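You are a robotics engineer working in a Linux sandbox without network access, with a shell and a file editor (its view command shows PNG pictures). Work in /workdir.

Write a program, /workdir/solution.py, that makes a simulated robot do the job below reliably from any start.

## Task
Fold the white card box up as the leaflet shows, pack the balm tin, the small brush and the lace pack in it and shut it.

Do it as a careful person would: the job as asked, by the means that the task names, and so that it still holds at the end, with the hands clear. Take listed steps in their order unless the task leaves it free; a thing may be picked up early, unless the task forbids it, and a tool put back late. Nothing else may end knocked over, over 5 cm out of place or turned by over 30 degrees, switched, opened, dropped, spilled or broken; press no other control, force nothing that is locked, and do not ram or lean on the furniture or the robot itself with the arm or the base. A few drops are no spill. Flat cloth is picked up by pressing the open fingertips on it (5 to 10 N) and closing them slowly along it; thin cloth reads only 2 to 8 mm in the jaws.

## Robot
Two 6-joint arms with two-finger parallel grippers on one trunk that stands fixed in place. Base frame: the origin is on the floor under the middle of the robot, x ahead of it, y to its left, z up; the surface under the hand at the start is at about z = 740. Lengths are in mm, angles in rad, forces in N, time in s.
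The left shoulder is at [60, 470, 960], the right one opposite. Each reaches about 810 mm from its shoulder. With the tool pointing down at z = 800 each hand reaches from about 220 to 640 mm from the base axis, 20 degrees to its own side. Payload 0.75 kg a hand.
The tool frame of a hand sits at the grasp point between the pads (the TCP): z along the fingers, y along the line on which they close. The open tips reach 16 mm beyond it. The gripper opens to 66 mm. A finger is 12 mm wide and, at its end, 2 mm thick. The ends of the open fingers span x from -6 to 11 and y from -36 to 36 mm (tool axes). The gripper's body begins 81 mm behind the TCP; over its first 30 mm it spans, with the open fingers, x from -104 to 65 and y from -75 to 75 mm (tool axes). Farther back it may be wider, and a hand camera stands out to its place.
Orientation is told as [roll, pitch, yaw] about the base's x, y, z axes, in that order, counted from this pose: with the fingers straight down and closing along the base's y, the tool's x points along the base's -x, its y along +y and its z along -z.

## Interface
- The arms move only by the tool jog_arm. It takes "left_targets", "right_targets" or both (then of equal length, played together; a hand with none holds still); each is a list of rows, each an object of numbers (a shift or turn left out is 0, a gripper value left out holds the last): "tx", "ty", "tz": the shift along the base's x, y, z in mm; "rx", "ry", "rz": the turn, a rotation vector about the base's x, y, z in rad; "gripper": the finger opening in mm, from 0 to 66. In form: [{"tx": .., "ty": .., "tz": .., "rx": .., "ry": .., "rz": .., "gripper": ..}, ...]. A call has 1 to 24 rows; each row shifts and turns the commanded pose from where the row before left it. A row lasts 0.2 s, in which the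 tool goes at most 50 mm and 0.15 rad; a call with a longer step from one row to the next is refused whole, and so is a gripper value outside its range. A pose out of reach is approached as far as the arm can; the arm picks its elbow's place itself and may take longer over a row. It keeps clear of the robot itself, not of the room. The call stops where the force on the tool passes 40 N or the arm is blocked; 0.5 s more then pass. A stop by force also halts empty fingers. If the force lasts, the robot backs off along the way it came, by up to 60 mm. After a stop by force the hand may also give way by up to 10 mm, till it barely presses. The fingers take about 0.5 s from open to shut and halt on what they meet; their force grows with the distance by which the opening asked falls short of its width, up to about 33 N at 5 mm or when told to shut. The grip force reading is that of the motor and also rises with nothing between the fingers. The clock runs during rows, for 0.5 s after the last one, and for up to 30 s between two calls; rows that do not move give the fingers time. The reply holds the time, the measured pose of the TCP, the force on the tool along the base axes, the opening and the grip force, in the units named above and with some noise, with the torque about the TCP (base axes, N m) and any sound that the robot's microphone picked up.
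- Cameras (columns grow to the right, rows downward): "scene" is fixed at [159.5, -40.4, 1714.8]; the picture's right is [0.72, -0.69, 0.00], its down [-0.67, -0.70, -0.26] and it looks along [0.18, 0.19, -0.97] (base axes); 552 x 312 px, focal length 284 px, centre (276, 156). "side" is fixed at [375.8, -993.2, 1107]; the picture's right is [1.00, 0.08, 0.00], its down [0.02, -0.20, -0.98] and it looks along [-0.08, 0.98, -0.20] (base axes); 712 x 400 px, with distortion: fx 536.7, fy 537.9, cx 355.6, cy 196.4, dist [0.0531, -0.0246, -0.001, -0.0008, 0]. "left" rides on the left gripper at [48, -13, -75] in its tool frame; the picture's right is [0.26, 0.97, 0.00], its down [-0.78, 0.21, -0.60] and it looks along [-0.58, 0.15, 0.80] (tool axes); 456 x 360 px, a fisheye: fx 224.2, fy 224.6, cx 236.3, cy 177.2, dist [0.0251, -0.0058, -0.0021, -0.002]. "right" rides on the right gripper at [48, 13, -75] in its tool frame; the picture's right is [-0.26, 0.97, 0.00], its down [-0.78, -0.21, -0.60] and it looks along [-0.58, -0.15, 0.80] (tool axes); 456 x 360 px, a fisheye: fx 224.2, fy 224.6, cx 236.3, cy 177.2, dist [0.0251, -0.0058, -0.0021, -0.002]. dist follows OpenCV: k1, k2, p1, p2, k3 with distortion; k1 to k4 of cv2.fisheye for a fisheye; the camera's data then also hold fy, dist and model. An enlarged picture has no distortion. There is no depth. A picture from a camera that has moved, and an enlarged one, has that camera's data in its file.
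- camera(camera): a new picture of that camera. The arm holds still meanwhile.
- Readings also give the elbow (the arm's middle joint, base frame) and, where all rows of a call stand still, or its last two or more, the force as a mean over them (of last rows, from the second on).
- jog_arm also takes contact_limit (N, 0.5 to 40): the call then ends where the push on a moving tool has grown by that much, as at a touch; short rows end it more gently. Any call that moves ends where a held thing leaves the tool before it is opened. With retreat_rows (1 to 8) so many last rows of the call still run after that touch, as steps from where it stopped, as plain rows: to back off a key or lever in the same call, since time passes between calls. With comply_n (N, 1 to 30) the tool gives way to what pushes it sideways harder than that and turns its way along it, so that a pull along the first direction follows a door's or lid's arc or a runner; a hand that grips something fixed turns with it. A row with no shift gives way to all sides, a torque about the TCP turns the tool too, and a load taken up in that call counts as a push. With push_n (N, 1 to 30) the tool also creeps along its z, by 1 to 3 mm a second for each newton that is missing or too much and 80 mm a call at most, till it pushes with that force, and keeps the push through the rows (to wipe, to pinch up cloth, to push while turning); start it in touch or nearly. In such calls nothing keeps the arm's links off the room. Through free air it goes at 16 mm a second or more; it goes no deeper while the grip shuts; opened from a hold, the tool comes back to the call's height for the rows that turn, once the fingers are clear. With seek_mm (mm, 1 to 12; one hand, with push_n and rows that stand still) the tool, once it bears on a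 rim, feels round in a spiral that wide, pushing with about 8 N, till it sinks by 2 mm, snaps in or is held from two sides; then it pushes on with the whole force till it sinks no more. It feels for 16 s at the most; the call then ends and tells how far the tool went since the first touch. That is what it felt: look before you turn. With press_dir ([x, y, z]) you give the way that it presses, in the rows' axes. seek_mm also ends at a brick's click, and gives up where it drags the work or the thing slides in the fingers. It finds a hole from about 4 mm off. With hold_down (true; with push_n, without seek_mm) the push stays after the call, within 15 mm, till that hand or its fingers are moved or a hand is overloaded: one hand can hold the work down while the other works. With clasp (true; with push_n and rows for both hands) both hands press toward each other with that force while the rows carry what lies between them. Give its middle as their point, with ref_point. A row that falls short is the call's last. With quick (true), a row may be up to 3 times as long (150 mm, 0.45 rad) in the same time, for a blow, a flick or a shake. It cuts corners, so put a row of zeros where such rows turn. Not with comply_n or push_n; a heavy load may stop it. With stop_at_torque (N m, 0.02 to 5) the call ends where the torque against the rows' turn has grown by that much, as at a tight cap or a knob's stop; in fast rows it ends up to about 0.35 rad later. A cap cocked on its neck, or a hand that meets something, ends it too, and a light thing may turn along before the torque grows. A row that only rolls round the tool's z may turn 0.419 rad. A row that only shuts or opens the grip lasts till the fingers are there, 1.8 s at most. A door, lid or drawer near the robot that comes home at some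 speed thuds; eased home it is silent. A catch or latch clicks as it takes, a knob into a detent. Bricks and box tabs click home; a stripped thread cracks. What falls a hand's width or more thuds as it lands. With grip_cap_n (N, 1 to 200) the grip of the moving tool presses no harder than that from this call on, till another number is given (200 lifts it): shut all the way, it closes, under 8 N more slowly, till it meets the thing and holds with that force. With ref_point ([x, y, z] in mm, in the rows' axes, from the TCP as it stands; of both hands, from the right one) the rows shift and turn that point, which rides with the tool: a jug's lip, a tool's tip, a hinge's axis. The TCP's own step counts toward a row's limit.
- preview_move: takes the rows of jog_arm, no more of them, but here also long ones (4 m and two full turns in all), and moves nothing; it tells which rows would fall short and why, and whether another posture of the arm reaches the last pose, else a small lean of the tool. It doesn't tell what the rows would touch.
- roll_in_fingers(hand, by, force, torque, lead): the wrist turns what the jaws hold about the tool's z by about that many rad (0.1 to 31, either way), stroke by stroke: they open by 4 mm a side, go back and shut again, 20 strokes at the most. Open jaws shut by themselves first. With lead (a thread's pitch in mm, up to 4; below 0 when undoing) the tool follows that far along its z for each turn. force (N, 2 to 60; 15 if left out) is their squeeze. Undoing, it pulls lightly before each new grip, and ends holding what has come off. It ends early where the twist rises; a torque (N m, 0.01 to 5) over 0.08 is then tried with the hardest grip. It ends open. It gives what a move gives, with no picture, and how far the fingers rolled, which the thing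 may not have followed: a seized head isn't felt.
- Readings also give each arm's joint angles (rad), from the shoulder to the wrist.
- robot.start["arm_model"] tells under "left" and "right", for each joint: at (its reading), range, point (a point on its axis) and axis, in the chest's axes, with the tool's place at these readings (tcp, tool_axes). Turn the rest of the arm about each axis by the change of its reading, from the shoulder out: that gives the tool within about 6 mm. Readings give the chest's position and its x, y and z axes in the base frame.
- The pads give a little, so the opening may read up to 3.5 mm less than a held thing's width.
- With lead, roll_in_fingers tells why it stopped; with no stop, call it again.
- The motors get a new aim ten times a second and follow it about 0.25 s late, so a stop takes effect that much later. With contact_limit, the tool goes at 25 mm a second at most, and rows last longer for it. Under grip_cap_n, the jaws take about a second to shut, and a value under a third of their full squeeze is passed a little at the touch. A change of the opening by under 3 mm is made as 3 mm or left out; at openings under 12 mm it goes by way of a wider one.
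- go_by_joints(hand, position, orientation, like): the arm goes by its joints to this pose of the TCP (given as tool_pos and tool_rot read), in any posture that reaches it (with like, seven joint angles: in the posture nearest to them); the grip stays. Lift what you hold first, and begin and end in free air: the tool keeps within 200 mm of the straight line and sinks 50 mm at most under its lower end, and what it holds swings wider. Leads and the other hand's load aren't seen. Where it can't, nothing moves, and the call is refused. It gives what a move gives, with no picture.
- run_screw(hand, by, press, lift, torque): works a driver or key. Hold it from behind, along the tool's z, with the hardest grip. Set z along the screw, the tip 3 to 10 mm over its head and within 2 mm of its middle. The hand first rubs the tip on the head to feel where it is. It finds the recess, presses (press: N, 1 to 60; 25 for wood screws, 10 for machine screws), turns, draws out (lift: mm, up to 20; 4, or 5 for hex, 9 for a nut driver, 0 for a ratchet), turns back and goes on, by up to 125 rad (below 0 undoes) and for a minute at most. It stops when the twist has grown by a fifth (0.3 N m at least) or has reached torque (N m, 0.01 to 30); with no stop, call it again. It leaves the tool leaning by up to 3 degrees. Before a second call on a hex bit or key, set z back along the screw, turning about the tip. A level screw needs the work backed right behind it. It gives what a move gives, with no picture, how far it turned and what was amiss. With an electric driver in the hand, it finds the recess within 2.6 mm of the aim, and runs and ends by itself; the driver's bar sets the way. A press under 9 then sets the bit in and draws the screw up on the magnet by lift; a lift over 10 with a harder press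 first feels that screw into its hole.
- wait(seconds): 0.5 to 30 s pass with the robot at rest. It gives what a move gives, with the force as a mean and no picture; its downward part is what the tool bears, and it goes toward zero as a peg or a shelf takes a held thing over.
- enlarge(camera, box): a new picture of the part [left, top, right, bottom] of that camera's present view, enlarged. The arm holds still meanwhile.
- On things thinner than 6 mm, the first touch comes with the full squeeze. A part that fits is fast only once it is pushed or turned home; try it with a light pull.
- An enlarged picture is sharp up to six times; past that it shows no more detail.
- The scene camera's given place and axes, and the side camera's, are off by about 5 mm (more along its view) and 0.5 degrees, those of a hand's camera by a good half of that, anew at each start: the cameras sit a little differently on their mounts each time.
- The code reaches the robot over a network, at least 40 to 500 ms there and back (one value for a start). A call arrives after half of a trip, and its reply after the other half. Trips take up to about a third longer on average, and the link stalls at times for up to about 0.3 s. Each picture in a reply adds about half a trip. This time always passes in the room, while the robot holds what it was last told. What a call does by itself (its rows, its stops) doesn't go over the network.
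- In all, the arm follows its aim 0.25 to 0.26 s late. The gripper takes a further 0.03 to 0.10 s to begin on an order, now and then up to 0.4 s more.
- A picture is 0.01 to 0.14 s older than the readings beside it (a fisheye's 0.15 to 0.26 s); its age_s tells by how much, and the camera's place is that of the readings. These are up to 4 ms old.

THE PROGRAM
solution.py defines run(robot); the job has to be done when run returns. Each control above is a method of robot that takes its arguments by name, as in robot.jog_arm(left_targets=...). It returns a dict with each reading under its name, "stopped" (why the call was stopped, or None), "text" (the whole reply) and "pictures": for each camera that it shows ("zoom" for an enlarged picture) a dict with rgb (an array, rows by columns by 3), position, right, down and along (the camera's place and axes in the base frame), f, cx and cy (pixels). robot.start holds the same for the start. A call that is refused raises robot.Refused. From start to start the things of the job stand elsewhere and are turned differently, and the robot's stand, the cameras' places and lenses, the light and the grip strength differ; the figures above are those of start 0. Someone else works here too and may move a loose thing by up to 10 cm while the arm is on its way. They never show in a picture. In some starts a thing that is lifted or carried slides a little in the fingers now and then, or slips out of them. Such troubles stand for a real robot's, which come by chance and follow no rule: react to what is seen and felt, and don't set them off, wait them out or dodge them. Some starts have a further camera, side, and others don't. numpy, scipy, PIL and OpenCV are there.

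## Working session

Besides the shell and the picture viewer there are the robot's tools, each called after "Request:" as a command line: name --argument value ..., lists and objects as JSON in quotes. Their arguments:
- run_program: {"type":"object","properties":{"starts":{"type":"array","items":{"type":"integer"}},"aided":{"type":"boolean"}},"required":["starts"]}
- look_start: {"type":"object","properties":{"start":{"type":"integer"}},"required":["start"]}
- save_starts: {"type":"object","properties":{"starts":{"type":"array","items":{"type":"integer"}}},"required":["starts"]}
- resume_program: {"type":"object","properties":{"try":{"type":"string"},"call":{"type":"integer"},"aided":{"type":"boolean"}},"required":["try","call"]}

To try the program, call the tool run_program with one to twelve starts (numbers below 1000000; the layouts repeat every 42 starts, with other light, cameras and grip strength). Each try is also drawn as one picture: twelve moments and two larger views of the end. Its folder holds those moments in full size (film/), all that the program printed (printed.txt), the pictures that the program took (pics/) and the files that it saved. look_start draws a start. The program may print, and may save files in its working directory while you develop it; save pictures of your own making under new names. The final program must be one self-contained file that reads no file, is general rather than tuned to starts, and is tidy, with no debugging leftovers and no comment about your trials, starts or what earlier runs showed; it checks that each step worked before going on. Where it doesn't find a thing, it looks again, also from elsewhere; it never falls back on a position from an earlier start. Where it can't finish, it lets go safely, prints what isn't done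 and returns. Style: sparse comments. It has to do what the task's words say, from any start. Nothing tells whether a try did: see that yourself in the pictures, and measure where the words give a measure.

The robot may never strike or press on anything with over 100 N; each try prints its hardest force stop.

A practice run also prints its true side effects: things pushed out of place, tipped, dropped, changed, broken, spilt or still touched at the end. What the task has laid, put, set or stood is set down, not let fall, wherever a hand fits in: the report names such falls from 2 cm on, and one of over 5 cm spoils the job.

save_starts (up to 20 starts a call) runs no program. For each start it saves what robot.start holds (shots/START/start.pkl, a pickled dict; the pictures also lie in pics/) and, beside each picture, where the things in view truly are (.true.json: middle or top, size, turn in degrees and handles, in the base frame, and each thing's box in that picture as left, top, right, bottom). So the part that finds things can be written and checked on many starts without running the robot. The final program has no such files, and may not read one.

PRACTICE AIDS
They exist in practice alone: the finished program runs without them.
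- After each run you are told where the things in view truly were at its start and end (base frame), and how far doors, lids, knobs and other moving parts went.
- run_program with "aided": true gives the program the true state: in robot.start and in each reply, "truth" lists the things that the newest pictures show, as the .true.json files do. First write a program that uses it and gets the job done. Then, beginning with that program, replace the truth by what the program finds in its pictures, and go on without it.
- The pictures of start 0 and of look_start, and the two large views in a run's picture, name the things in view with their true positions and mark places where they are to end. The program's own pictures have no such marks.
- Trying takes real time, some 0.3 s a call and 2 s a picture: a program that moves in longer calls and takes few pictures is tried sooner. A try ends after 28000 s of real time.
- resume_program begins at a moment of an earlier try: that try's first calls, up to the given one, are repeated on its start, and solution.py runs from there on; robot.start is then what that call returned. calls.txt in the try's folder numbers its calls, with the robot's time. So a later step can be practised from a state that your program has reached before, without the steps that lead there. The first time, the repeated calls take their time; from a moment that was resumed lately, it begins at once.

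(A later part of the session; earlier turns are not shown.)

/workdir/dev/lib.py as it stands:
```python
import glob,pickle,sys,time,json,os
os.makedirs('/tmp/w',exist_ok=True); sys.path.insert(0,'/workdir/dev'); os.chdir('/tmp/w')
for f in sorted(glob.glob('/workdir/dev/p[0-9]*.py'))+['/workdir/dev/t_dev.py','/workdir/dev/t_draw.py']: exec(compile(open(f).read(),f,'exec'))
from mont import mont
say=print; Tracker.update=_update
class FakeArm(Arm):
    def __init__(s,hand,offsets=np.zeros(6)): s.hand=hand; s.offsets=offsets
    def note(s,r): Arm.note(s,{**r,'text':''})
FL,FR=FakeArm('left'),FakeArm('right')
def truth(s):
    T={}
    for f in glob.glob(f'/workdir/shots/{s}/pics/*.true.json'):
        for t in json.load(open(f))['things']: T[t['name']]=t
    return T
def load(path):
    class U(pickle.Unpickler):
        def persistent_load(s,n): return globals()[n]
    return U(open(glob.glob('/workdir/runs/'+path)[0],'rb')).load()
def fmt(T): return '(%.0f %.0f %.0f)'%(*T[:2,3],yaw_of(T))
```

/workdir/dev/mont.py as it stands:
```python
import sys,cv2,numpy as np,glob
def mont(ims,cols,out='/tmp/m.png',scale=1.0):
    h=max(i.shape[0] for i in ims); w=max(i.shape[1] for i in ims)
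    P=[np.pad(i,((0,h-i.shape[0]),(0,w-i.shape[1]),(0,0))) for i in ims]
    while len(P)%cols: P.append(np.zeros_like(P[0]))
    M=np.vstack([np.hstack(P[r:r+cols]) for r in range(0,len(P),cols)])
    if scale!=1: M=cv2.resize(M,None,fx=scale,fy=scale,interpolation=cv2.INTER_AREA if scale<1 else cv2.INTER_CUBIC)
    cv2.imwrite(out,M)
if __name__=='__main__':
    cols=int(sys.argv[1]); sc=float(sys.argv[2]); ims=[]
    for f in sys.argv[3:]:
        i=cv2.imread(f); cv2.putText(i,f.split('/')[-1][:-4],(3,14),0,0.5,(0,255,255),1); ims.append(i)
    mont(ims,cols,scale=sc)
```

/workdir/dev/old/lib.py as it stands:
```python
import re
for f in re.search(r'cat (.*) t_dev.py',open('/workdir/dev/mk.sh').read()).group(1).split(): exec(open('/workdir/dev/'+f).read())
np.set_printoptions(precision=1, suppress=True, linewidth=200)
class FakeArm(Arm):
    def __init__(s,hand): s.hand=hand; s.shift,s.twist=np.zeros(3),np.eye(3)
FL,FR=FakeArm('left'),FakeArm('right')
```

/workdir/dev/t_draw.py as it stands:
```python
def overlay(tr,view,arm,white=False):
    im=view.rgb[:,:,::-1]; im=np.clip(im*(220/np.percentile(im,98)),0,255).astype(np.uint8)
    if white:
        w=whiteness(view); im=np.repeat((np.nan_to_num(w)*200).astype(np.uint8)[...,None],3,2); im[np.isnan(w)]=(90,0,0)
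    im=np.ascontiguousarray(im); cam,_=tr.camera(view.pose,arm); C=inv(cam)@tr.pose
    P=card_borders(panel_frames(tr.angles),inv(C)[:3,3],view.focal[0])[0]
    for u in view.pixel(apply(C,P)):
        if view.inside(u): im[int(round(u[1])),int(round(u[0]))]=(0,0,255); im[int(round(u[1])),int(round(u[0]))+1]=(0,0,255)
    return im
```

```bash
cd /workdir/dev; cat p72_front.py p74_lid.py p90_job.py t_dev.py
```

```text
def on_front(front, over, along):
    """A point on the inner wall's outer face, in the front crease's frame."""
    return (on_panel(49, front) + on_panel(6.9, front + over / 2) + on_panel(along, front + over)
            + on_panel(HALF, front + over - 90))


class Front:
    """Raises the front wall, rolls the inner wall over the ears and presses its tabs home."""
    CREASE = planar(-56, -71.5, 90, 0)

    def __init__(self, cell):
        self.cell, self.arm, self.helper = cell, cell.right, cell.left

    def local(self, at, lean, opening=0.0):
        return stance(self.CREASE, at, lean, 0, True, opening / 2)

    def hand(self, *step):
        return self.cell.box.pose @ self.local(*step)

    def rolling(self, angles):
        roll = Move(self.arm, [self.local(*step) for step in (((-125, 0, 8), -22), ((25, 0, 55), -22, 58), ((8, 0, 30), -10, 10))], 30)
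        return together([roll], pins(self.helper, (-15, 15), (0, 12, 25, 98), angles))

    def locking(self):
        presses = [Move(self.helper, [stance(BOX, (79, -66, 52), lean, pitch, True)], 0, (10 - lean) / 10 + (pitch + 20) ** 2 / 100)
                   for lean, pitch in grid((10, 3), (-20, -30))]
        return together([Move(self.arm, [self.local((8.5, 0, 18), 0, 10)], 10)], presses)

    def follow(self, steps):
        """Steps of (place of the inner tip, lean, opening)."""
        self.arm.play([self.hand(*step) for step in steps], [step[2] for step in steps], grip_cap_n=30)

    def raise_wall(self):
        """With a fingertip under the inner wall. If that lies too low, it is only bent some more."""
        arm, hand, A = self.arm, self.hand, self.cell.box.angles
        first, bent = A["front"], A["top"] + A["inner"]
        depth = min(21.0, on_front(first, bent, 47.6)[2] - 3)

        def raising(a):
            over = bent + (max(bent, 50) - bent) * (a - first) / (88 - first)
            at = on_front(a, over, 47.6) + on_panel(-depth, max(90, a + over)) + 6 * np.cos(np.radians(a)) * EX
            return at, -22, np.interp(a, (first + 10, 88), (0, 58)) if depth > 18 else 0
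        at = raising(first)[0]
        arm.go(hand(at - 22 * EX + 8 * EZ, -22), 0, within=3)
        arm.go(hand(at - 11 * EX + 2 * EZ, -22), within=2, tries=2)
        arm.play([hand(at + 3 * EZ, -22)], step=5)
        trace("under", arm)
        stops = np.linspace(first, 88 if depth > 18 else 55, 6)
        for a, b in zip(stops, stops[1:]):
            self.follow([raising(x) for x in np.linspace(a, b, 4)[1:]])
            trace("raised", arm)
        if depth <= 18:
            arm.play([hand(raising(x)[0] - 10 * EX, -22) for x in (40, 25)] + [hand((-125, 0, 70), -15)])
        return depth > 18

    def tip(self):
        return apply(inv(self.cell.box.pose @ self.CREASE) @ self.arm.pose, -EY * self.arm.width / 2)

    def roll_over(self, pin):
        arm = self.arm
        for over in range(62, 165, 10):
            at = on_front(88, over, np.interp(over, (60, 90), (28, 33)))
            lean = np.interp(over, (120, 160), (-22, 0))
            opening = np.interp(over, (95, 120), (58, (at[0] + 3) / np.cos(np.radians(lean))))
            for _ in range(4):
                self.follow([(at, lean, opening)])
                if self.tip()[2] < at[2] + 4 or arm.force[2] > 28:
                    break
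            trace("over %d" % over, arm)
            if over == 122:
                self.cell.unpin(pin)
        self.follow([((8.5, 0, 18), 0, 10)])
        arm.grip(0, 12)
        trace("squeezed", arm)

    def lock(self, press):
        helper, T = self.helper, self.cell.box.pose @ press.poses[0]
        helper.go(T @ frame(p=-90 * EZ), 0, 6, 2)
        helper.go(raised(T, 11), 0, 2)
        clicks = ""
        for force in (8, 14, 20, 26, 32):
            helper.press(force, 20)
            clicks += helper.heard
            trace("ridge", helper)
        helper.play([T @ frame(p=-70 * EZ)])
        self.arm.grip(50)
        self.arm.nudge(70 * EZ)

    def fold(self):
        cell, box = self.cell, self.cell.box
        _, pin = cell.choose(self.rolling(box.angles))
        cell.park(self.arm)
        cell.pin(pin)
        for _ in range(4):
            cell.hover(self.arm, self.local((-113, 0, 70), -15), 0)
            pin.arm.press(18)
            if self.raise_wall():
                break
            box.expect("front", 22, 10)
            box.shaken(("top", "inner"), 5)
        self.roll_over(pin)
        self.lock(cell.choose(self.locking())[1])
        box.moved(4, 2)
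        for name, angle in LOCKED.items():
            box.expect(name, angle, 2)


LOCKED = {"front": 90, "top": 79, "inner": 100, "sideL": 89, "sideR": 89, "fearL": 90, "fearR": 90}


def on_lid(back, lid, along, flap=None):
    """A point on the outer face of the lid (or, with its angle given, the flap), in the back crease's frame."""
    if flap is None:
        return on_panel(49.1, back) + on_panel(along, back + lid) + on_panel(HALF, back + lid - 90)
    return (on_panel(49.1, back) + on_panel(133, back + lid) + on_panel(along, back + lid + flap)
            + on_panel(HALF, back + lid + flap - 90))


class Lid:
    """Stands the back wall and the lid up, and shuts the lid."""
    CREASE = planar(0, 71.5, -90, 0)

    def __init__(self, cell):
        self.cell = cell

    def local(self, move, at, lean, opening=0.0):
        """At is the fingertip nearer to the box's front; lean is toward the front."""
        return stance(self.CREASE, at, lean, move.pitch, move.flip, opening / 2)

    def hand(self, move, *step):
        return self.cell.box.pose @ self.local(move, *step)

    def moves(self, arm, steps, opening):
        moves = [Move(arm, [], opening, (pitch / 14) ** 2, pitch=pitch, flip=flip) for pitch, flip in grid((0, -14, 14), (0, 1))]
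        for move in moves:
            move.poses = np.array([self.local(move, *step) for step in steps])
        return moves

    def standing(self, angles):
        lifts = self.moves(self.cell.left, (((-230, 0, 12), -35), ((-40, 0, 165), -35), ((-3, 0, 55), -45)), 0)
        return together(lifts, pins(self.cell.right, (0,), (5, -5, -20), {**angles, "back": 90, "lid": 15}))

    def shutting(self):
        pushes = self.moves(self.cell.left, (((-75, 0, 75), -50, 48), ((10, 0, 92), -42, 48), ((45, 0, 51), -25, 48)), 48)
        return together(pushes, self.moves(self.cell.right, (((150, 0, 42), 48), ((125, 0, 80), 48), ((115, 0, 52), 30)), 0))

    def stand(self):
        cell, box = self.cell, self.cell.box
        move, pin = cell.choose(self.standing(box.angles))
        arm = move.arm
        cell.park(arm)
        cell.pin(pin)
        cell.hover(arm, self.local(move, (-215, 0, 100), 0), 0)
        pin.arm.press(18)
        back, lid, flap = (box.angles[name] for name in ("back", "lid", "flap"))

        def lifting(share):
            a, b = back + share * (50 - back), lid + share * (42 - lid)
            at = on_lid(a, b, 40.4, flap + min(8, 50 * share)) + on_panel(-18, max(70, a + b + flap)) + on_panel(-6, a + b) * (1 - share)
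            return self.hand(move, at + share * (on_lid(a, b, 125) - at) * share, -35)
        out = box.pose[:3, 1]
        arm.go(frame(p=30 * out + 45 * EZ) @ lifting(0), within=5, tries=2)
        arm.go(frame(p=24 * out + 3 * EZ) @ lifting(0), within=3)
        arm.play([lifting(0)], step=8)
        trace("under", arm)
        for k in range(4):
            arm.play([lifting((k + j / 5) / 4) for j in range(1, 6)])
            trace("lifted", arm)
        for a, b, along in ((60, 35, 90), (72, 26, 50), (84, 20, 15), (92, 18, 3)):
            arm.play([self.hand(move, on_lid(a, b, along), -45)], step=10)
            trace("stood", arm)
        arm.go(self.hand(move, on_lid(92, 18, 3), -45), within=2, tries=2)
        trace("stood", arm)
        arm.play([self.hand(move, on_lid(a, 18, 3), -48) for a in (75, 60, 45)] + [self.hand(move, (-110, 0, 55), -50), self.hand(move, (-160, 0, 130), -30)], step=14)
        box.expect("back", 45, 8)
        box.expect("lid", 18, 8)
        box.shaken(["flap"], 6)
        cell.unpin(pin)

    def shut(self):
        cell, box = self.cell, self.cell.box
        push, tuck = cell.choose(self.shutting())
        cell.hover(tuck.arm, self.local(tuck, (170, 0, 90), 40), 0)
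        tuck.arm.go(self.hand(tuck, (158, 0, 42), 48), within=3)
        tuck.arm.go(self.hand(tuck, (147, 0, 40), 48), within=2)
        first, bent, flap = (box.angles[name] for name in ("back", "lid", "flap"))

        def pushing(back, lid):
            return self.hand(push, on_lid(back, lid, 45), np.interp(back + lid, (70, 110, 165), (-50, -42, -25)), 48)

        def tucking(lid, angle):
            return self.hand(tuck, on_lid(90, lid, 24, angle), 48)
        out = box.pose[:3, 1]
        push.arm.travel(frame(p=50 * out + 40 * EZ) @ pushing(first, bent), 48, cell.headroom())
        push.arm.go(frame(p=15 * out) @ pushing(first, bent), within=3)
        for k in range(10):
            push.arm.play([pushing(np.interp(k, (0, 5), (first, 90)), np.interp(k, (0, 5, 9), (bent, 36, 66)))], step=8)
            trace("pushed", push.arm)
        push.arm.go(pushing(90, 66), within=2, tries=2)
        trace("pushed", push.arm)
        tuck.arm.play([self.hand(tuck, at, 48) for at in ((180, 0, 50), (180, 0, 120))])
        tuck.arm.go(tucking(66, flap - 25), within=3)
        for angle in np.linspace(flap, 108, 5):
            tuck.arm.play([tucking(66, angle)], step=5)
            trace("tucked", tuck.arm)
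        for lid in (70, 74, 78):
            tuck.arm.play([tucking(lid, 106)], step=5)
            push.arm.play([pushing(90, lid)], step=5)
            trace("entered", tuck.arm)
        tuck.arm.play([self.hand(tuck, at, 48) for at in ((160, 0, 66), (160, 0, 110))])
        trace("left", tuck.arm)
        push.arm.go(pushing(90, 90), within=2, tries=2)
        trace("down", push.arm)
        tuck.arm.go(self.hand(tuck, (115, 0, 75), 30), within=4)
        tuck.arm.press(18)
        trace("seated", tuck.arm)
        push.arm.play([push.arm.pose @ frame(p=-70 * EZ)])
        trace("off", push.arm)
        tuck.arm.nudge(60 * EZ)
        trace("off", tuck.arm)


# panel: the angle at which it has to rest, and how far it is bent for that
BENDS = {"sideL": (81, 150), "sideR": (81, 150), "wingL": (88, 175), "wingR": (88, 175), "flap": (40, 110), "inner": (17, 90)}
WALLS_UP = {"sideL": 82, "sideR": 82, "wingL": 90, "wingR": 90, "flap": 45, "inner": 20}
EARS_IN = {**WALLS_UP, "fearL": 90, "fearR": 90, "bearL": 90, "bearR": 90}
STANDING = {**EARS_IN, **LOCKED, "back": 45, "lid": 18}
EARS = ("fearR", "fearL", "bearL", "bearR")


class Job(Cell):
    def __init__(self, robot):
        super().__init__(robot)
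        self.loose = list(THINGS)

    def note_things(self):
        self.bench.clutter([footprint(name, self.things[name]) for name in self.loose])

    def ear_steps(self):
        return [Ear(self, name).ways({**WALLS_UP, **dict.fromkeys(EARS[:k], 90)}) for k, name in enumerate(EARS)]

    def front_steps(self):
        return [Front(self).rolling(EARS_IN), Front(self).locking()]

    def make_room(self):
        """Sets aside what lies where the box and the fingers will have to go."""
        ears, front = self.ear_steps(), self.front_steps()
        place, swept = self.box.pose, []
        for steps, later, angles in ([([Pinch(self, name).ways() for name in BENDS], [], {"sideL": 61})]
                                     + [([ears[k]], ears[k + 1:] + front, WALLS_UP) for k in range(4)] + [(front, [], WALLS_UP)]):
            before, place = place, self.place_for(steps, later, angles, place)
            outline = card_points(angles if later else {}, 12) * 1.1
            swept += [apply(between(before, place, share), outline) for share in np.linspace(0, 1, 6)]
        swept.append(apply(place, grid((-80, -56, -32), (-225, -205), [0])))
        self.swept = np.vstack(swept)
        if "plan only" in DEV: return
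        Carrier(self).clear(np.vstack(swept))
        self.note_things()

    def bend_panels(self):
        todo = [Pinch(self, name) for name in BENDS]
        while todo:
            if not any(self.box.angles[name] > 60 for name in ("sideL", "sideR")):
                todo[:2] = sorted(todo[:2], key=lambda pinch: self.rank(pinch.ways(), self.box.pose[None]).min())
            pinch = todo.pop(0)
            pinch.fold(*BENDS[pinch.name], [other.ways() for other in todo])
            end_rounds(pinch)
            mark(pinch.name)

    def turn_ears(self):
        for k, name in enumerate(EARS):
            steps = self.ear_steps()
            self.ready_for([steps[k]], steps[k + 1:] + self.front_steps())
            Ear(self, name).fold()
            mark(name)

    def close_front(self):
        self.ready_for(self.front_steps())
        Front(self).fold()
        self.overlook()
        mark("front")

    def stand_lid(self):
        self.ready_for([Lid(self).standing(self.box.angles)], [Lid(self).shutting()])
        Lid(self).stand()
        self.overlook()
        mark("stood")

    def shut_lid(self):
        self.ready_for([Lid(self).shutting()])
        Lid(self).shut()


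import pickle, builtins, atexit, os, glob, traceback
np.set_printoptions(precision=1, suppress=True, linewidth=200)
LOG=[]; TRUE={'ang':{n:0.0 for n in HINGES},'things':{},'pose':np.eye(4),'tb':(0,0,0,0,0)}; DEV={'base':0}
_f=open('out.txt','w')
def say(*a): builtins.print(*a,file=_f,flush=True)
def save(): pickle.dump(LOG,open('log.pkl','wb'))
atexit.register(save)
SHORT={'white card box '+k:v for k,v in {'back wall':'back','lid':'lid','lid flap':'flap','front wall':'front','wall top':'top','inner wall':'inner','left side':'sideL','right side':'sideR','left front ear':'fearL','right front ear':'fearR','left back ear':'bearL','right back ear':'bearR','left lid wing':'wingL','right lid wing':'wingR'}.items()}
def now(): return f'#{len(LOG)-1}'
class Spy:
    def __init__(s,robot):
        s.r=robot; s.start=robot.start; s.Refused=robot.Refused; DEV.update(spy=s); s.take('start',{},robot.start)
    def take(s,name,k,rep):
        for t in rep.get('truth') or []:
            TRUE['things'][t['name']]=t
            if t['name'] in SHORT: TRUE['ang'][SHORT[t['name']]]=t['now']
            if t['name']=='white card box': TRUE['pose']=frame(turn(EZ,t['yaw']),[*t['centre'][:2],741.5]); TRUE['tb']=(*t['centre'],t['yaw'],t['tilt'])
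        LOG.append((name,dict({x:y for x,y in rep.items() if x!='text'},kw=k,pictures=rep.get('pictures',{}),true=dict(pose=TRUE.get('pose'),ang=dict(TRUE['ang']),tb=TRUE.get('tb')))))
        if rep.get('text') and 'heard' in rep['text']: say(now(),'TEXT',[l[:80] for l in rep['text'].split('\n') if 'heard' in l])
        if rep.get('stopped'): say(now(),'STOP',rep['stopped'][15:52])
        return rep
    def __getattr__(s,name): return lambda **k: s.take(name,k,getattr(s.r,name)(**k))
def which(robot):
    for f in glob.glob('/workdir/shots/*/start.pkl'):
        st=pickle.load(open(f,'rb'))
        if np.allclose(st['left_tool_pos'],robot.start['left_tool_pos'],atol=0.6) and np.allclose(st['right_tool_pos'],robot.start['right_tool_pos'],atol=0.6): return int(f.split('/')[-2])
def watch(P,half=55):
    c='side' if 'side' in DEV['spy'].start['pictures'] and DEV.get('cam')!='scene' else 'scene'
    v=View(DEV['spy'].start['pictures'][c]); u=v.project(np.array(P)); a=v.w/v.h; half*=0.6 if c=='scene' else 1
    x=np.clip(u[0]-half*a,0,v.w-2*half*a); y=np.clip(u[1]-half,0,v.h-2*half)
    return DEV['spy'].enlarge(camera=c,box=[int(t) for t in (x,y,x+2*half*a,y+2*half)])
def changes():
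    A=TRUE['ang']; last=DEV.setdefault('last',{}); ch={k:v for k,v in A.items() if abs(v-last.get(k,0))>1.5}; last.update(ch)
    return ' '.join(f'{k}={v:.0f}' for k,v in ch.items())+' | '+' '.join('%.0f'%x for x in TRUE['tb'])
def trace(tag,arm,K=None):
    pic=tag.split()[0] in DEV.get('show',())
    if not pic and tag.split()[0] not in DEV.get('tell',()): return
    if pic: watch(arm.pose[:3,3],DEV.get('half',55))
    T=inv(DEV['job'].box.pose if K is None else K)@arm.pose
    say(now(),tag,T[:3,3],'w%.1f g%.0f Fz%.0f'%(arm.width,arm.squeeze,arm.force[2]),'| '+changes() if pic else '')
_update=Tracker.update
def _logged(s,view,arm,*a,**k):
    before=s.x.copy(),s.cov.copy(); loose=[n for n in HINGES if s.doubt(n)>6]; ok=_update(s,view,arm,*a,**k); E=inv(TRUE['pose'])@s.pose
    LOG[-1][1]['fit']=(before,s.x.copy(),None if arm is None else (arm.hand,arm.joints,arm.lens,arm.mount))
    T=TRUE['ang']; aided=bool(TRUE['things'])
    bad=[f"{n} {s.angles[n]:.0f}/{T[n]:.0f}?{s.doubt(n):.0f}" for n in HINGES if aided and abs(s.angles[n]-T[n])>max(7,2.5*s.doubt(n))]
    if not ok or DEV.get('looks') or (bad and bad!=DEV.get('bad')): say(now(),'look',arm.hand[0] if arm else 's','ok' if ok else 'BAD',f'{s.matched.sum()}/{s.visible.sum()}','err %.0f %.0f %.0f'%(*E[:2,3],yaw_of(E)) if aided else '',*bad)
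    DEV['bad']=bad
    return ok
Tracker.update=_logged
def _state(s): return {k:v for k,v in s.__dict__.items() if k!='robot'}
class _P(pickle.Pickler):
    def persistent_id(s,o): return o.__name__ if isinstance(o,type) and globals().get(o.__name__) is o and o.__module__==Cell.__module__ else None
    def reducer_override(s,o):
        if type(o).__module__==Cell.__module__ and not isinstance(o,type) and hasattr(o,'__dict__') and not callable(o): return (object.__new__,(type(o),),_state(o))
        return NotImplemented
def mark(tag):
    n=DEV['base']+len(LOG)-1; say('MARK',tag,n)
    with open(f'mark_{tag}.pkl','wb') as f: _P(f).dump(dict(job=DEV['job'],call=n,true=TRUE,start=DEV['spy'].start))
def fresh(robot,cls):
    DEV['job']=job=cls(Spy(robot)); return job
def resume(robot,path):
    class U(pickle.Unpickler):
        def persistent_load(s,n): return globals()[n]
    d=U(open(glob.glob('/workdir/runs/'+path)[0],'rb')).load(); job=DEV['job']=d['job']; DEV['base']=d['call']; TRUE.update(d['true'])
    job.robot=Spy(robot); job.robot.start=d['start']
    for a in job.arms: a.robot=job.robot; a.offsets=job.box.x[PART[a.hand]]
    return job
def trace_thing(name,pose,fit,arm):
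    t=TRUE['things'].get(name)
    if fit<0.55 or DEV.get('spots'): say(now(),'spot',name[:5],arm.hand[0] if arm else 's','q%.2f'%fit,'%.0f %.0f %.0f'%(*pose[:2,3],yaw_of(pose)),'err %.0f %.0f %.0f'%(*(pose[:2,3]-t['centre'][:2]),(yaw_of(pose)-t['yaw']+90)%180-90) if t else '')
def note_round(p,attempt):
    t=sum(TRUE['ang'][h] for h in p.hinges); u=DEV.pop('used',None)
    DEV.setdefault('rounds',[now()]).append('%.0f'%p.angle+('/%.0f'%t if TRUE['things'] and abs(t-p.angle)>2.5 else '')+('%s'%(u,) if u else '').replace(' ',''))
    DEV.setdefault('from',p.cell.box.pose)
def end_rounds(p): say(p.name,*DEV.pop('rounds'),now(),'f%d p%.1f'%(p.move.flip,p.move.pitch),fmt(DEV.pop('from')),fmt(p.cell.box.pose))
def fmt(T): return '(%.0f %.0f %.0f)'%(*T[:2,3],yaw_of(T))
def guarded(f):
    def run(robot):
        try: f(robot)
        except BaseException: say(traceback.format_exc()[-900:])
        save()
    return run
```

```bash
cd /workdir/dev; cat p64_things.py p38_bench.py; cat tips.py ov.py o.sh ed.py
```

```text
BERTHS = {"small brush": (-22, -22), "lace pack": (-30, 26), "balm tin": (50, 16)}


class Carrier:
    """Finds, takes and sets down the things that are to be packed."""

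    def __init__(self, cell):
        self.cell = cell

    def spot(self, name, view, arm, reach):
        """Looks for a thing in a picture, round its last known place."""
        cell, near = self.cell, self.cell.things[name][:3, 3]
        patch = Patch(view, cell.box.camera(view.pose, arm)[0], near[:2] - reach - 70, near[:2] + reach + 70, 1 + reach / 150)
        card = card_polygons(cell.box.pose, cell.box.angles)
        patch.known &= ~patch.mask(card, 4)
        patch.known &= ~patch.mask([patch.solid(n, T) for n, T in cell.things.items() if n != name], 3)
        ground = (cell.bench.at(cell.bench.room, patch.xy) > 10) & (patch.xy[..., 0] > cell.bench.front + 15) & patch.known
        if ground.sum() < 200:
            return False
        patch.settle(ground)
        pose, fit = patch.find(name, near, reach)
        trace_thing(name, pose, fit, arm)
        if fit > 0.45:
            cell.things[name] = pose
        return fit > 0.45

    def search(self, name):
        self.cell.park(*self.cell.arms)
        for reach in (40, 160, 400):
            if self.spot(name, self.cell.scene(self.cell.things[name][:3, 3], 2 * reach + 160), None, reach):
                return
        raise Stuck(f"the {name} can't be found")

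    def grasps(self, name):
        """Ways to hold a thing, in its own frame."""
        headings = np.arange(0, 360, 30) if name == "balm tin" else (90, 270)
        return [Move(arm, [stance(planar(0, 0, heading, 0), (0, 0, 5 + abs(lean) / 3), lean, pitch)], 60,
                     (lean / 9) ** 2 + (pitch / 22) ** 2)
                for arm in self.cell.arms for heading, lean, pitch in grid(headings, (-12, 0, 12), (-30, -15, 0, 15, 30))]

    def others(self, name):
        return np.vstack([apply(T, block(*[(-a / 2, a / 2) for a in THINGS[n][0][:2]], (-20, 0), 9))
                          for n, T in self.cell.things.items() if n != name])

    def plan(self, name, goals, prices, boxed=False):
        """The cheapest grasp that serves both where the thing lies and at one of the goals: cost, grasp, goal."""
        cell, here, best = self.cell, self.cell.things[name], (np.inf,)
        card = apply(cell.box.pose, card_points(cell.box.angles))
        moves = keep_off(self.grasps(name), apply(inv(here), np.r_[self.others(name), card[card[:, 2] > TABLE + 5]]), 5, 0)
        for move in moves:
            cost = cell.cost(move, here[None])[0]
            if cost < best[0]:
                costs = cost - move.price + prices + cell.cost(move, goals)
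                if boxed:
                    costs += [keep_off([Move(None, goal @ move.poses, THINGS[name][0][1] + 6)], card, 6, 20)[0].price for goal in goals]
                best = min(best, (costs.min(), move, goals[costs.argmin()]), key=lambda b: b[0])
        return best

    def free_spots(self, name, keep_out):
        """Places on the bare table, clear of the other things and of the given outlines, and their prices."""
        bench, here = self.cell.bench, self.cell.things[name]
        spots = grid(np.arange(bench.front + 45, 700, 18.0), np.arange(-380, 420, 18.0), np.arange(0, 360, 30.0))
        spots = spots[bench.at(bench.room, spots) > 30]
        places = np.array([planar(*p) for p in spots])
        rim = block(*[(-a / 2, a / 2) for a in vec(*THINGS[name][0][:2]) + (0, 30)], (0, 0), 20)
        P = spread_over(places, rim)
        room = np.minimum(bench.at(bench.room, P), P[..., 0] - bench.front - 8).min(1)
        room = np.minimum(room, cKDTree(np.r_[self.others(name), keep_out][:, :2]).query(P[..., :2])[0].min(1) - 14)
        prices = ((14 - room).clip(0) / 5) ** 2 + np.linalg.norm(places[:, :2, 3] - here[:2, 3], axis=1) / 200
        keep = np.argsort(prices)[:500]
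        return places[keep], prices[keep]

    def take(self, name, planner):
        """Picks a thing up for the goal that the planner gives; tells the grasp and the goal."""
        cell, width = self.cell, THINGS[name][0][1]
        for _ in range(6):
            here = cell.things[name]
            _, move, goal = planner()
            arm, T = move.arm, move.poses[0]
            cell.park(arm.other)
            arm.travel(raised(here @ T, 70), 66, cell.headroom(), 6)
            if not self.spot(name, arm.picture(), arm, 50):
                self.search(name)
                continue
            turned = (yaw_of(cell.things[name]) - yaw_of(here) + 90) % 180 - 90
            cell.things[name] = planar(*cell.things[name][:2, 3], yaw_of(here) + turned * (name != "balm tin"))
            if gap(here, cell.things[name])[0] > 25 or gap(here, cell.things[name])[1] > 20:
                continue
            here = cell.things[name]
            arm.go(raised(here @ T, 26), min(66, width + 26), 2)
            if arm.go(here @ T, within=2, tries=2) and arm.pose[2, 3] < (here @ T)[2, 3] + 6:
                arm.grip(0, 22)
                trace("taken", arm, here)
                if width - 7 < arm.width < width + 4:
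                    return arm, inv(here) @ raised(arm.pose, 0), goal
                arm.grip(66)
            arm.nudge(70 * EZ)
        raise Stuck(f"the {name} can't be picked up")

    def carry(self, name, planner, height):
        """Moves a thing to the planner's goal; False if it is lost on the way."""
        arm, T, goal = self.take(name, planner)
        width = THINGS[name][0][1]
        T[:2, 3] -= (T[:3, 3] @ T[:3, 1]) * unit(T[:2, 1]) * (abs(T[2, 1]) < 0.1)
        arm.travel(raised(goal @ T, height), None, (goal @ T)[2, 3] + height)
        if arm.width > width - 7:
            arm.go(raised(goal @ T, 8), within=2, tries=3)
            rest = arm.force[2]
            arm.play([raised(goal @ T, 1)], step=6)
            arm.press(rest + 5, 6)
            self.cell.things[name] = goal
            trace("placed", arm, goal)
        held = arm.width > width - 7
        arm.grip(arm.width + 9)
        arm.nudge((height + 15) * EZ)
        return held

    def clear(self, keep_out):
        """Sets aside the things that lie near these points."""
        cell, tree = self.cell, cKDTree(keep_out[:, :2])
        for name in sorted(THINGS, key=lambda n: cell.things[n][1, 3]):
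            for _ in range(4):
                if tree.query(footprint(name, cell.things[name])[:, :2])[0].min() > 14:
                    break
                self.carry(name, lambda: self.plan(name, *self.free_spots(name, keep_out)), 45)
                self.search(name)


# name: length, width and height; then the length, width, bottom and top of what stands out in a picture
THINGS = {"lace pack": ((85, 36, 19), (85, 36, 0, 19)), "small brush": ((100, 32, 20), (95, 28, 8, 19)),
          "balm tin": ((52, 52, 20), (52, 52, 0, 20))}


def outline_of(name, length, width):
    if name == "balm tin":
        return np.array([(np.cos(a), np.sin(a)) for a in np.arange(20) * np.pi / 10]) * length / 2
    return np.array([(-1, -1), (1, -1), (1, 1), (-1, 1)]) * vec(length, width) / 2


def footprint(name, pose):
    return apply(pose, np.pad(outline_of(name, *THINGS[name][0][:2]), ((0, 0), (0, 1))))


def card_polygons(pose, angles):
    return [apply(pose @ F, [(*p, 0) for p in PANELS[n][3]]) for n, F in zip(NAMES, panel_frames(angles))]


class Patch:
    """A picture laid flat on the table's plane, with what stands out from the ground's colour."""

    def __init__(self, view, camera, low, high, cell):
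        self.eye, self.low, self.cell = camera[:3, 3], vec(*low), cell
        self.xy = np.stack(np.meshgrid(*[np.arange(a, b, cell) for a, b in zip(low, high)], indexing="ij"), -1)
        uv = view.pixel(apply(inv(camera), np.dstack([self.xy, np.full(self.xy.shape[:2], TABLE)])))
        colour = sample(view.colour, uv)
        self.known = view.inside(uv, 1) & (sample(view.fingers(), uv) == 0)
        self.grey = colour.mean(-1)
        self.hue = np.log(colour + 6) @ np.array([[-1, -0.5], [0, 1], [1, -0.5]])

    def mask(self, polygons, grow=0.0):
        """The cells that these solids hide."""
        out = np.zeros(self.known.shape, np.uint8)
        for P in polygons:
            flat = self.eye[:2] + (P[:, :2] - self.eye[:2]) * (self.eye[2] - TABLE) / (self.eye[2] - P[:, 2:])
            cv2.fillConvexPoly(out, cv2.convexHull(np.round((flat - self.low)[:, ::-1] / self.cell * 16).astype(np.int32)), 1, shift=4)
        return cv2.dilate(out, disc(grow / self.cell)) > 0

    def settle(self, ground):
        """Takes the ground's colour from the given cells."""
        cool, green = np.moveaxis(self.hue - np.median(self.hue[ground & self.known], 0), -1, 0)
        level = cv2.morphologyEx(cv2.blur(self.grey, (3, 3)), cv2.MORPH_CLOSE, disc(26 / self.cell))
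        self.dark = ((0.82 - self.grey / (level + 1)) / 0.3).clip(0, 1)
        self.green = ((green - 0.1) / 0.1).clip(0, 1) * (cool > 0.2)
        self.blue = ((cool - 0.47) / 0.1).clip(0, 1) * (green < 0.04)
        self.tinted = ((np.hypot(np.where(cool > 0, cool, cool / 2), green) - 0.13) / 0.14).clip(0, 1)
        self.busy = np.maximum(self.tinted, self.dark)

    def solid(self, name, pose):
        length, width, bottom, top = THINGS[name][1]
        return apply(pose, [(*p, z) for p in outline_of(name, length, width) for z in (bottom, top)])

    def match(self, name, near, yaws, reach):
        """The best place for a thing's outline within reach of a point, and how well it fits there (up to 1)."""
        fill = {"lace pack": self.blue, "small brush": self.dark * (1 - self.blue) * (1 - self.green),
                "balm tin": self.busy * (1 - self.blue)}[name]
        fill = cv2.morphologyEx(fill.astype(np.float32), cv2.MORPH_CLOSE, disc(3.5 / self.cell))
        fill = np.where(self.known, fill, 0.4)
        round_it = np.where(self.known, self.tinted if name == "lace pack" else self.busy, 0.15)
        i, j = np.round((near[:2] - self.low) / self.cell).astype(int)
        half, best = int(75 / self.cell), (-np.inf,)
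        for yaw in yaws[:1] if name == "balm tin" else yaws:
            shape = [self.solid(name, planar(*self.xy[i, j], yaw))]
            inner, outer = (np.pad(self.mask(shape, grow), half)[i:i + 2 * half + 1, j:j + 2 * half + 1] for grow in (0, 7))
            ring = outer & ~inner
            score = cv2.filter2D(fill, -1, inner / inner.sum()) - cv2.filter2D(round_it, -1, ring / ring.sum())
            score[np.linalg.norm(self.xy - near[:2], axis=-1) > reach] = -1
            best = max(best, (score.max(), *self.xy[np.unravel_index(score.argmax(), score.shape)], yaw))
        return planar(*best[1:]), best[0]

    def find(self, name, near, reach):
        pose, _ = self.match(name, near, np.arange(0, 180, 10.0), reach)
        return self.match(name, pose[:3, 3], yaw_of(pose) + np.arange(-8, 8.1, 2), 12)


class Bench:
    """Where the table is bare, and how high the things on and round it may stand."""

    def __init__(self, patch, movable):
        self.low, self.cell = patch.low, patch.cell
        bare = ((patch.busy < 0.6) & patch.known | movable).astype(np.uint8)
        bare = cv2.morphologyEx(cv2.morphologyEx(bare, cv2.MORPH_CLOSE, disc(1)), cv2.MORPH_OPEN, disc(2))
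        parts = cv2.connectedComponents(bare)[1]
        bare = parts == np.bincount(parts[movable & (parts > 0)]).argmax()
        x, y = patch.xy[..., 0], patch.xy[..., 1]
        middle = abs(y[0] - 150) < 350
        self.front = np.median(x[bare.argmax(0), 0][middle])
        self.end = np.percentile(y[0, -1 - bare[:, ::-1].argmax(1)][bare.any(1)], 90)
        bare = np.where(x < self.front + 20, (x > 190) & (y < self.end), bare)
        inward, outward = (cv2.distanceTransform(m.astype(np.uint8), cv2.DIST_L2, 5) for m in (bare, ~bare))
        self.room = (inward - outward) * self.cell
        flat = bare | (cv2.blur(patch.green, (9, 9)) > 0.3)
        height = np.where(flat, 0, 55 + 1.3 * self.cell * cv2.distanceTransform((~flat).astype(np.uint8), cv2.DIST_L2, 5))
        height = np.where(x < 195, 100 * (x < 175), np.where(y > self.end + 10, 900, height.clip(0, 280)))
        self.height = cv2.blur(cv2.dilate(height.astype(np.float32), disc(14 / self.cell)), (3, 3))
        self.fixed = self.room, self.height

    def clutter(self, outlines):
        """Counts these low things among the obstacles, in place of those given before."""
        free = np.ones(self.room.shape, np.uint8)
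        for P in outlines:
            cv2.fillConvexPoly(free, np.round((P[:, :2] - self.low)[:, ::-1] / self.cell).astype(np.int32), 0)
        far = cv2.distanceTransform(free, cv2.DIST_L2, 5) * self.cell
        self.room, self.height = np.minimum(self.fixed[0], far), np.maximum(self.fixed[1], 22 * (far < 10))

    def at(self, layer, P):
        ij = np.round((P[..., :2] - self.low) / self.cell).astype(int)
        return layer[ij[..., 0].clip(0, layer.shape[0] - 1), ij[..., 1].clip(0, layer.shape[1] - 1)]


# tips.py run hand i0 i1: both fingertips in the last fitted box frame
exec(open('lib.py').read())
L=pickle.load(open(glob.glob(f'/workdir/runs/{sys.argv[1]}')[0]+'/log.pkl','rb')); h=sys.argv[2]; tr=Tracker(); a=FakeArm(h,tr.x[PART[h]])
if len(sys.argv)>5: tr.x[:]=load(sys.argv[5])['job'].box.x
for i,(n,r) in enumerate(L[:int(sys.argv[4])+1]):
    if 'fit' in r: tr.x[:]=r['fit'][1]
    if i<int(sys.argv[3]): continue
    if 'fit' in r: print(i,'look',fmt(tr.pose),'true',fmt(r['true']['pose']))
    if h+'_targets' in r['kw']:
        a.note(r); T=inv(tr.pose)@a.pose; p=sorted([apply(T,s*a.width/2*EY) for s in (-1,1)],key=lambda p:p[0]+p[1]*0.9)
        print(i,'%2d'%len(r['kw'][h+'_targets']),'%.0f %.0f %.1f | %.0f %.0f %.1f'%(*p[0],*p[1]),'w%.0f g%.0f'%(a.width,a.squeeze),'F%.0f %.0f %.0f'%tuple(tr.pose[:3,:3].T@a.force),(r['stopped'] or '')[24:50])
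# ov.py run cols scale idx...: pictures with the fitted outline
exec(open('lib.py').read())
L=pickle.load(open(glob.glob('/workdir/runs/'+sys.argv[1]+'*')[0]+'/log.pkl','rb')); ims=[]
for i in sys.argv[4:]:
    r=L[int(i)][1]; v=View(list(r['pictures'].values())[0])
    if 'fit' in r:
        tr=Tracker(); tr.x[:]=r['fit'][1]; a=r['fit'][2]; arm=None
        if a: arm=FakeArm(a[0],tr.x[PART[a[0]]]); arm.joints,arm.lens,arm.mount=a[1:]
        im=overlay(tr,v,arm)
    else: im=np.ascontiguousarray(np.clip(v.rgb[:,:,::-1]*(220/np.percentile(v.rgb,98)),0,255).astype(np.uint8))
    im=cv2.resize(im,(456,int(456*im.shape[0]/im.shape[1])),interpolation=cv2.INTER_AREA); cv2.putText(im,'#'+i,(3,22),0,0.8,(0,255,255),2); ims.append(im)
mont(ims,int(sys.argv[2]),scale=float(sys.argv[3]))
# usage: o.sh run_start [grep -v pattern]
grep -v -E "look [lrs] ok [0-9/]+ [-0-9 ]+(err -?[0-3] -?[0-3] -?[01]\.[0-9])? *$|${2:-zzzz}" /workdir/runs/$1/out.txt | cut -c1-${3:-150}
def sub(f,a,b):
    f='/workdir/dev/'+f; s=open(f).read(); assert a in s,(f,a[:60]); open(f,'w').write(s.replace(a,b))
def cut(f,a,b,new):
    f='/workdir/dev/'+f; s=open(f).read(); i=s.index(a); j=s.index(b,i+1) if b else len(s); open(f,'w').write(s[:i]+new+s[j:])
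```

```bash
cd /workdir/runs; ls -d 04*; grep -n "MARK\|ear " 048_start12/out.txt | cut -c1-170 | head -50; ls /workdir/start0/pics
```

```text
040_start2
041_start2
042_start2
043_start0
043_start12
043_start17
043_start18
043_start4
043_start9
044_start9
045_start12
045_start17
045_start9
046_start0
046_start12
046_start15
046_start16
046_start17
046_start18
046_start19
046_start2
046_start3
046_start6
046_start7
046_start9
047_start0
047_start12
047_start6
048_start0
048_start12
048_start6
1:MARK cal 38
2:MARK room 114
11:MARK sideL 305
22:MARK sideR 610
27:MARK wingL 731
29:MARK wingR 868
42:MARK flap 977
46:MARK inner 1074
52:#1101 ear fearR 0 est -0 true -1 24.0 0.0 inner=25 flap=57 sideR=80 wingR=92 sideL=82 wingL=94 | 361 56 741 -9 0
56:#1116 ear fearR 1 est 90 true 91 24.0 0.0 fearR=91 | 362 54 741 -9 0
57:MARK fearR 1117
59:#1132 ear fearL 0 est -0 true -0 12.0 1.0  | 362 55 741 -9 0
63:#1147 ear fearL 1 est 84 true 2 12.0 1.0 sideL=82 | 376 58 741 -6 0
70:#1172 ear fearL 2 est 100 true 2 12.0 1.0 sideL=82 | 372 59 742 -6 0
71:MARK fearL 1173
91:#1242 ear bearL 0 est 0 true -1 -0.0 1.0  | 375 61 742 -6 0
104:#1291 ear bearL 1 est 84 true 1 -0.0 1.0  | 426 15 742 -7 0
114:#1335 ear bearL 2 est 84 true 1 -0.0 1.0  | 427 15 742 -7 0
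126:#1387 ear bearL 3 est 84 true 1 -0.0 1.0  | 427 15 742 -7 0
138:#1439 ear bearL 4 est 84 true 1 -0.0 1.0  | 427 15 742 -7 0
149:#1491 ear bearL 5 est 84 true 1 -0.0 1.0  | 427 15 741 -7 0
150:MARK bearL 1492
169:#1549 ear bearR 0 est -1 true -1 -0.0 1.0  | 330 109 742 1 0
172:#1564 ear bearR 1 est 89 true 89 -0.0 1.0 bearR=89 | 330 109 742 0 0
173:MARK bearR 1565
000_left.json
000_left.png
000_right.json
000_right.png
000_scene.json
000_scene.png
000_side.json
000_side.png
```

```bash
cd /workdir/dev; sed -n 47,70p ../runs/048_start12/out.txt | cut -c1-170; python3 tips.py 048_start12 right 1100 1148; python3 tips.py 048_start12 left 1118 1148
```

```text
#1074 shift (450 261 -19) (365 60 -9) 10.0
#1086 look l BAD 31/61 err 7 2 0 wingL 104/94?1
#1086 look l BAD 36/98 err 7 2 0 wingL 104/94?1
#1089 look s ok 384/508 err 7 3 0 top 12/1?4 wingL 104/94?1
#1101 look r ok 123/139 err 6 5 0 top 13/1?4 wingL 104/94?1
#1101 ear fearR 0 est -0 true -1 24.0 0.0 inner=25 flap=57 sideR=80 wingR=92 sideL=82 wingL=94 | 361 56 741 -9 0
#1109 swept [ 88.8 -32.7  25.7] w27.6 g0 Fz0 | sideR=75 fearR=155 | 361 55 741 -9 0
#1111 shut [ 91.8 -31.9  27.3] w15.0 g0 Fz1 | sideR=79 fearR=168 | 361 55 741 -9 0
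#1116 look r ok 130/158 err 4 7 0 top 12/1?4 wingL 104/94?1
#1116 ear fearR 1 est 90 true 91 24.0 0.0 fearR=91 | 362 54 741 -9 0
MARK fearR 1117
#1132 look r ok 166/231 err 5 6 0 top 12/1?3 inner 15/25?4 wingL 104/94?1
#1132 ear fearL 0 est -0 true -0 12.0 1.0  | 362 55 741 -9 0
#1140 swept [-91.4 -34.3  25.3] w29.4 g0 Fz0 | inner=22 sideL=107 fearL=3 | 375 60 741 -7 0
#1142 shut [-90.9 -36.5  21.5] w15.0 g0 Fz-4 | sideL=101 | 375 60 741 -7 0
#1147 look r BAD 190/356 err -9 1 -3 top 12/-0?3 fearL 84/2?12 wingL 104/94?1
#1147 ear fearL 1 est 84 true 2 12.0 1.0 sideL=82 | 376 58 741 -6 0
#1157 swept [-89.2 -36.7  23.5] w29.7 g0 Fz-2 |  | 376 57 741 -6 0
#1159 shut [-91.2 -35.4  23.7] w11.5 g0 Fz-3 | sideL=84 | 376 57 741 -6 0
#1164 look r BAD 187/335 err 6 1 0 top 12/-0?3 fearL 84/2?12 wingL 104/94?1
#1164 look r BAD 189/334 err 6 1 0 top 12/-0?3 fearL 84/2?12 wingL 104/94?1
#1169 look s ok 362/516 err 9 2 -0 top 10/-0?3 inner 13/22?3 fearL 101/2?2 wingL 104/94?1
#1172 look r ok 242/354 err 7 3 -0 top 10/-0?2 inner 13/22?3 fearL 100/2?2 wingL 104/94?1
#1172 ear fearL 2 est 100 true 2 12.0 1.0 sideL=82 | 372 59 742 -6 0
1100  1 56 -27 113.2 | 122 -27 112.6 w66 g0 F-4 -7 -1 
1101 look (368 60 -9) true (361 56 -9)
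1102  3 116 -120 82.8 | 116 -120 82.8 w0 g26 F7 8 -3 
1103  1 116 -117 76.4 | 116 -117 76.4 w0 g26 F1 1 2 
1104  1 112 -120 56.5 | 112 -120 56.5 w0 g26 F-5 -5 1 
1105  1 114 -116 58.7 | 114 -116 58.7 w0 g25 F-6 -7 2 
1106  1 114 -116 29.2 | 114 -116 29.2 w0 g26 F-1 -2 3 
1107 19 74 -34 22.4 | 102 -34 22.5 w28 g0 F-6 -7 2 
1108  1 75 -33 25.7 | 103 -33 25.8 w28 g0 F-7 -10 0 
1110  3 84 -32 27.4 | 99 -32 27.3 w15 g0 F-2 -3 1 
1112  6 53 -78 15.6 | 106 -78 14.9 w53 g0 F6 8 -3 
1113  2 53 -78 58.0 | 106 -78 57.6 w53 g0 F2 3 -5 
1114  3 61 -28 131.5 | 127 -28 132.2 w66 g0 F-7 -10 0 
1115  1 60 -27 123.0 | 126 -27 123.7 w66 g0 F0 1 2 
1116 look (367 61 -9) true (362 54 -9)
1118 22 -12 -561 359.7 | -22 -496 360.2 w66 g0 F1 1 -4 
1119  1 -10 -574 363.1 | -20 -508 362.8 w66 g0 F5 -0 4 
1122 look (367 60 -9) true (360 58 -9)
1130 17 -123 -114 104.3 | -57 -114 103.7 w66 g0 F-2 -6 1 
1131  1 -126 -104 94.0 | -60 -104 93.9 w66 g0 F-1 -7 2 
1132 look (367 60 -9) true (362 55 -9)
1133  1 -126 -121 78.2 | -100 -121 78.1 w26 g0 F3 9 -2 
1134  1 -112 -117 69.1 | -112 -117 69.1 w0 g16 F1 0 3 
1135  1 -113 -120 59.1 | -113 -120 59.1 w0 g17 F0 -3 1 
1136  1 -113 -120 28.8 | -113 -120 28.8 w0 g17 F0 1 3 
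1137 19 -108 -37 23.0 | -78 -37 22.8 w30 g0 F-4 -9 2 
1138  1 -107 -35 24.9 | -77 -35 24.9 w29 g0 F-2 -8 2 
1139  1 -106 -34 25.2 | -77 -34 25.3 w29 g0 F-1 -0 0 
1141  3 -98 -37 21.5 | -83 -37 21.5 w15 g0 F1 9 -4 
1143  6 -111 -74 28.9 | -58 -74 29.0 w53 g0 F0 10 -2 
1144  2 -102 -84 69.8 | -48 -84 69.6 w54 g0 F1 1 -4 
1145  1 -123 -100 98.7 | -57 -100 98.8 w66 g0 F2 10 -2 
1146  1 -124 -104 94.8 | -58 -104 94.8 w66 g0 F3 8 -2 
1147 look (382 57 -6) true (376 58 -6)
1120  2 -5 22 77.1 | 55 22 77.8 w60 g0 F-7 4 2 
1121  1 -5 18 70.7 | 55 18 70.4 w60 g0 F-7 4 2 
1122 look (367 60 -9) true (360 58 -9)
1123  2 -1 19 14.3 | 59 19 15.0 w60 g0 F1 -0 2 
1124  1 -4 20 7.8 | 56 20 7.7 w60 g0 F-2 1 3 
1125  1 -5 20 5.5 | 55 20 5.2 w60 g0 F-2 1 7 
1126  1 -4 19 5.4 | 56 19 5.2 w60 g0 F-5 6 15 
1127  1 -4 19 5.4 | 56 19 5.2 w60 g0 F-9 7 18 
1128  1 -4 19 5.3 | 56 19 5.2 w60 g0 F-9 8 20 
1129  1 -3 18 5.4 | 57 18 5.2 w60 g0 F-9 9 22 
1132 look (367 60 -9) true (362 55 -9)
1147 look (382 57 -6) true (376 58 -6)
1148  1 -3 23 5.2 | 56 23 5.3 w60 g0 F-2 5 17 
```

```bash
cd /workdir/dev; cat lib.py; for s in 0 6; do grep " ear " ../runs/048_start$s/out.txt | cut -c1-150; grep -A1 " swept " ../runs/048_start$s/out.txt | grep swept | cut -c1-140; done
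```

```text
import glob,pickle,sys,time,json,os
os.makedirs('/tmp/w',exist_ok=True); sys.path.insert(0,'/workdir/dev'); os.chdir('/tmp/w')
for f in sorted(glob.glob('/workdir/dev/p[0-9]*.py'))+['/workdir/dev/t_dev.py','/workdir/dev/t_draw.py']: exec(compile(open(f).read(),f,'exec'))
from mont import mont
say=print; Tracker.update=_update
class FakeArm(Arm):
    def __init__(s,hand,offsets=np.zeros(6)): s.hand=hand; s.offsets=offsets
    def note(s,r): Arm.note(s,{**r,'text':''})
FL,FR=FakeArm('left'),FakeArm('right')
def truth(s):
    T={}
    for f in glob.glob(f'/workdir/shots/{s}/pics/*.true.json'):
        for t in json.load(open(f))['things']: T[t['name']]=t
    return T
def load(path):
    class U(pickle.Unpickler):
        def persistent_load(s,n): return globals()[n]
    return U(open(glob.glob('/workdir/runs/'+path)[0],'rb')).load()
def fmt(T): return '(%.0f %.0f %.0f)'%(*T[:2,3],yaw_of(T))
#1046 ear fearR 0 est 0 true -0 24.0 0.0 inner=27 flap=51 sideR=78 wingR=87 sideL=81 | 363 72 741 -9 0
#1061 ear fearR 1 est 92 true 92 24.0 0.0 sideR=78 fearR=92 | 364 70 741 -9 0
#1079 ear fearL 0 est -0 true -0 12.0 1.0  | 367 69 741 -8 0
#1094 ear fearL 1 est 84 true 5 12.0 1.0 sideL=81 fearL=5 | 386 75 741 -12 0
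#1112 ear fearL 2 est 84 true 5 12.0 1.0  | 386 75 741 -12 0
#1126 ear fearL 3 est 84 true 5 12.0 1.0  | 385 75 741 -12 0
#1140 ear fearL 4 est 84 true 5 12.0 1.0  | 385 75 741 -12 0
#1154 ear fearL 5 est 84 true 5 12.0 1.0  | 385 74 741 -12 0
#1196 ear bearL 0 est 0 true -1 -0.0 1.0  | 377 85 741 -12 0
#1213 ear bearL 1 est 84 true 14 -0.0 1.0 fearR=104 | 409 29 742 -10 0
#1232 ear bearL 2 est 84 true 14 -0.0 1.0  | 412 34 742 -9 0
#1250 ear bearL 3 est 84 true 14 -0.0 1.0  | 413 35 742 -9 0
#1265 ear bearL 4 est 84 true 14 -0.0 1.0  | 413 36 742 -9 0
#1281 ear bearL 5 est 84 true 14 -0.0 1.0  | 414 37 742 -10 0
#1318 ear bearR 0 est -1 true -0 -0.0 1.0 fearR=92 | 348 109 742 0 0
#1334 ear bearR 1 est 88 true 87 -0.0 1.0 bearR=87 | 349 110 742 0 0
#1054 swept [ 89.5 -32.8  23.6] w27.5 g0 Fz-2 | sideR=73 fearR=156 | 364 71 741 -9 0
#1087 swept [-100.7  -21.6   26.1] w29.0 g0 Fz-1 | sideL=97 fearL=5 | 391 88 741 -18 0
#1105 swept [-88.7 -34.7  26.9] w27.2 g0 Fz2 |  | 386 75 741 -12 0
#1119 swept [-88.8 -34.7  26.9] w29.6 g0 Fz1 |  | 386 75 741 -12 0
#1133 swept [-88.4 -34.9  26.1] w26.9 g0 Fz1 |  | 385 75 741 -12 0
#1147 swept [-87.9 -35.3  27.1] w27.4 g0 Fz1 |  | 385 75 741 -12 0
#1204 swept [-87.8  37.6  27.4] w29.1 g0 Fz3 | inner=22 fearR=106 sideL=89 fearL=2 bearL=16 | 397 30 742 -7 0
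#1225 swept [-89.4  37.1  26.3] w27.5 g0 Fz2 |  | 412 34 742 -9 0
#1243 swept [-89.6  36.3  26.3] w27.4 g0 Fz1 |  | 412 35 742 -9 0
#1258 swept [-89.8  37.4  25. ] w26.9 g0 Fz1 |  | 413 36 742 -9 0
#1274 swept [-89.7  38.4  23.7] w27.2 g0 Fz-2 |  | 414 36 742 -10 0
#1327 swept [90.5 36.4 25.8] w29.6 g0 Fz3 | sideR=75 bearR=154 | 349 110 742 0 0
#1170 ear fearR 0 est 0 true -0 24.0 0.0 inner=26 flap=60 sideR=80 wingR=87 sideL=83 fearL=-7 bearL=-7 wingL=96 | 372 60 741 -8 0
#1215 ear fearR 1 est 94 true 0 24.0 0.0 sideR=82 fearR=0 | 368 55 742 -12 0
#1247 ear fearL 0 est -0 true -7 12.0 0.0  | 391 103 741 1 0
#1262 ear fearL 1 est 88 true 90 12.0 0.0 sideL=77 fearL=90 | 393 102 741 1 0
#1281 ear bearL 0 est 0 true -7 -0.0 1.0  | 393 111 742 1 0
#1296 ear bearL 1 est 91 true 92 -0.0 1.0 bearL=92 | 394 112 742 1 0
#1337 ear bearR 0 est -0 true -1 -0.0 1.0  | 394 112 742 0 0
#1355 ear bearR 1 est 91 true 91 -0.0 1.0 sideR=78 bearR=91 | 395 113 742 0 0
#1181 swept [ 83.4 -26.   27.1] w29.4 g0 Fz5 | sideR=136 fearR=-2 bearR=-2 | 374 60 741 -8 0
#1255 swept [-90.  -34.8  21.4] w27.7 g0 Fz-3 | sideL=76 fearL=155 | 392 102 741 1 0
#1289 swept [-90.8  37.2  26.1] w27.4 g0 Fz-0 | sideL=75 bearL=154 | 394 112 742 1 0
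#1348 swept [88.6 37.3 24.1] w27.7 g0 Fz-0 | sideR=74 bearR=155 | 395 113 742 0 0
```

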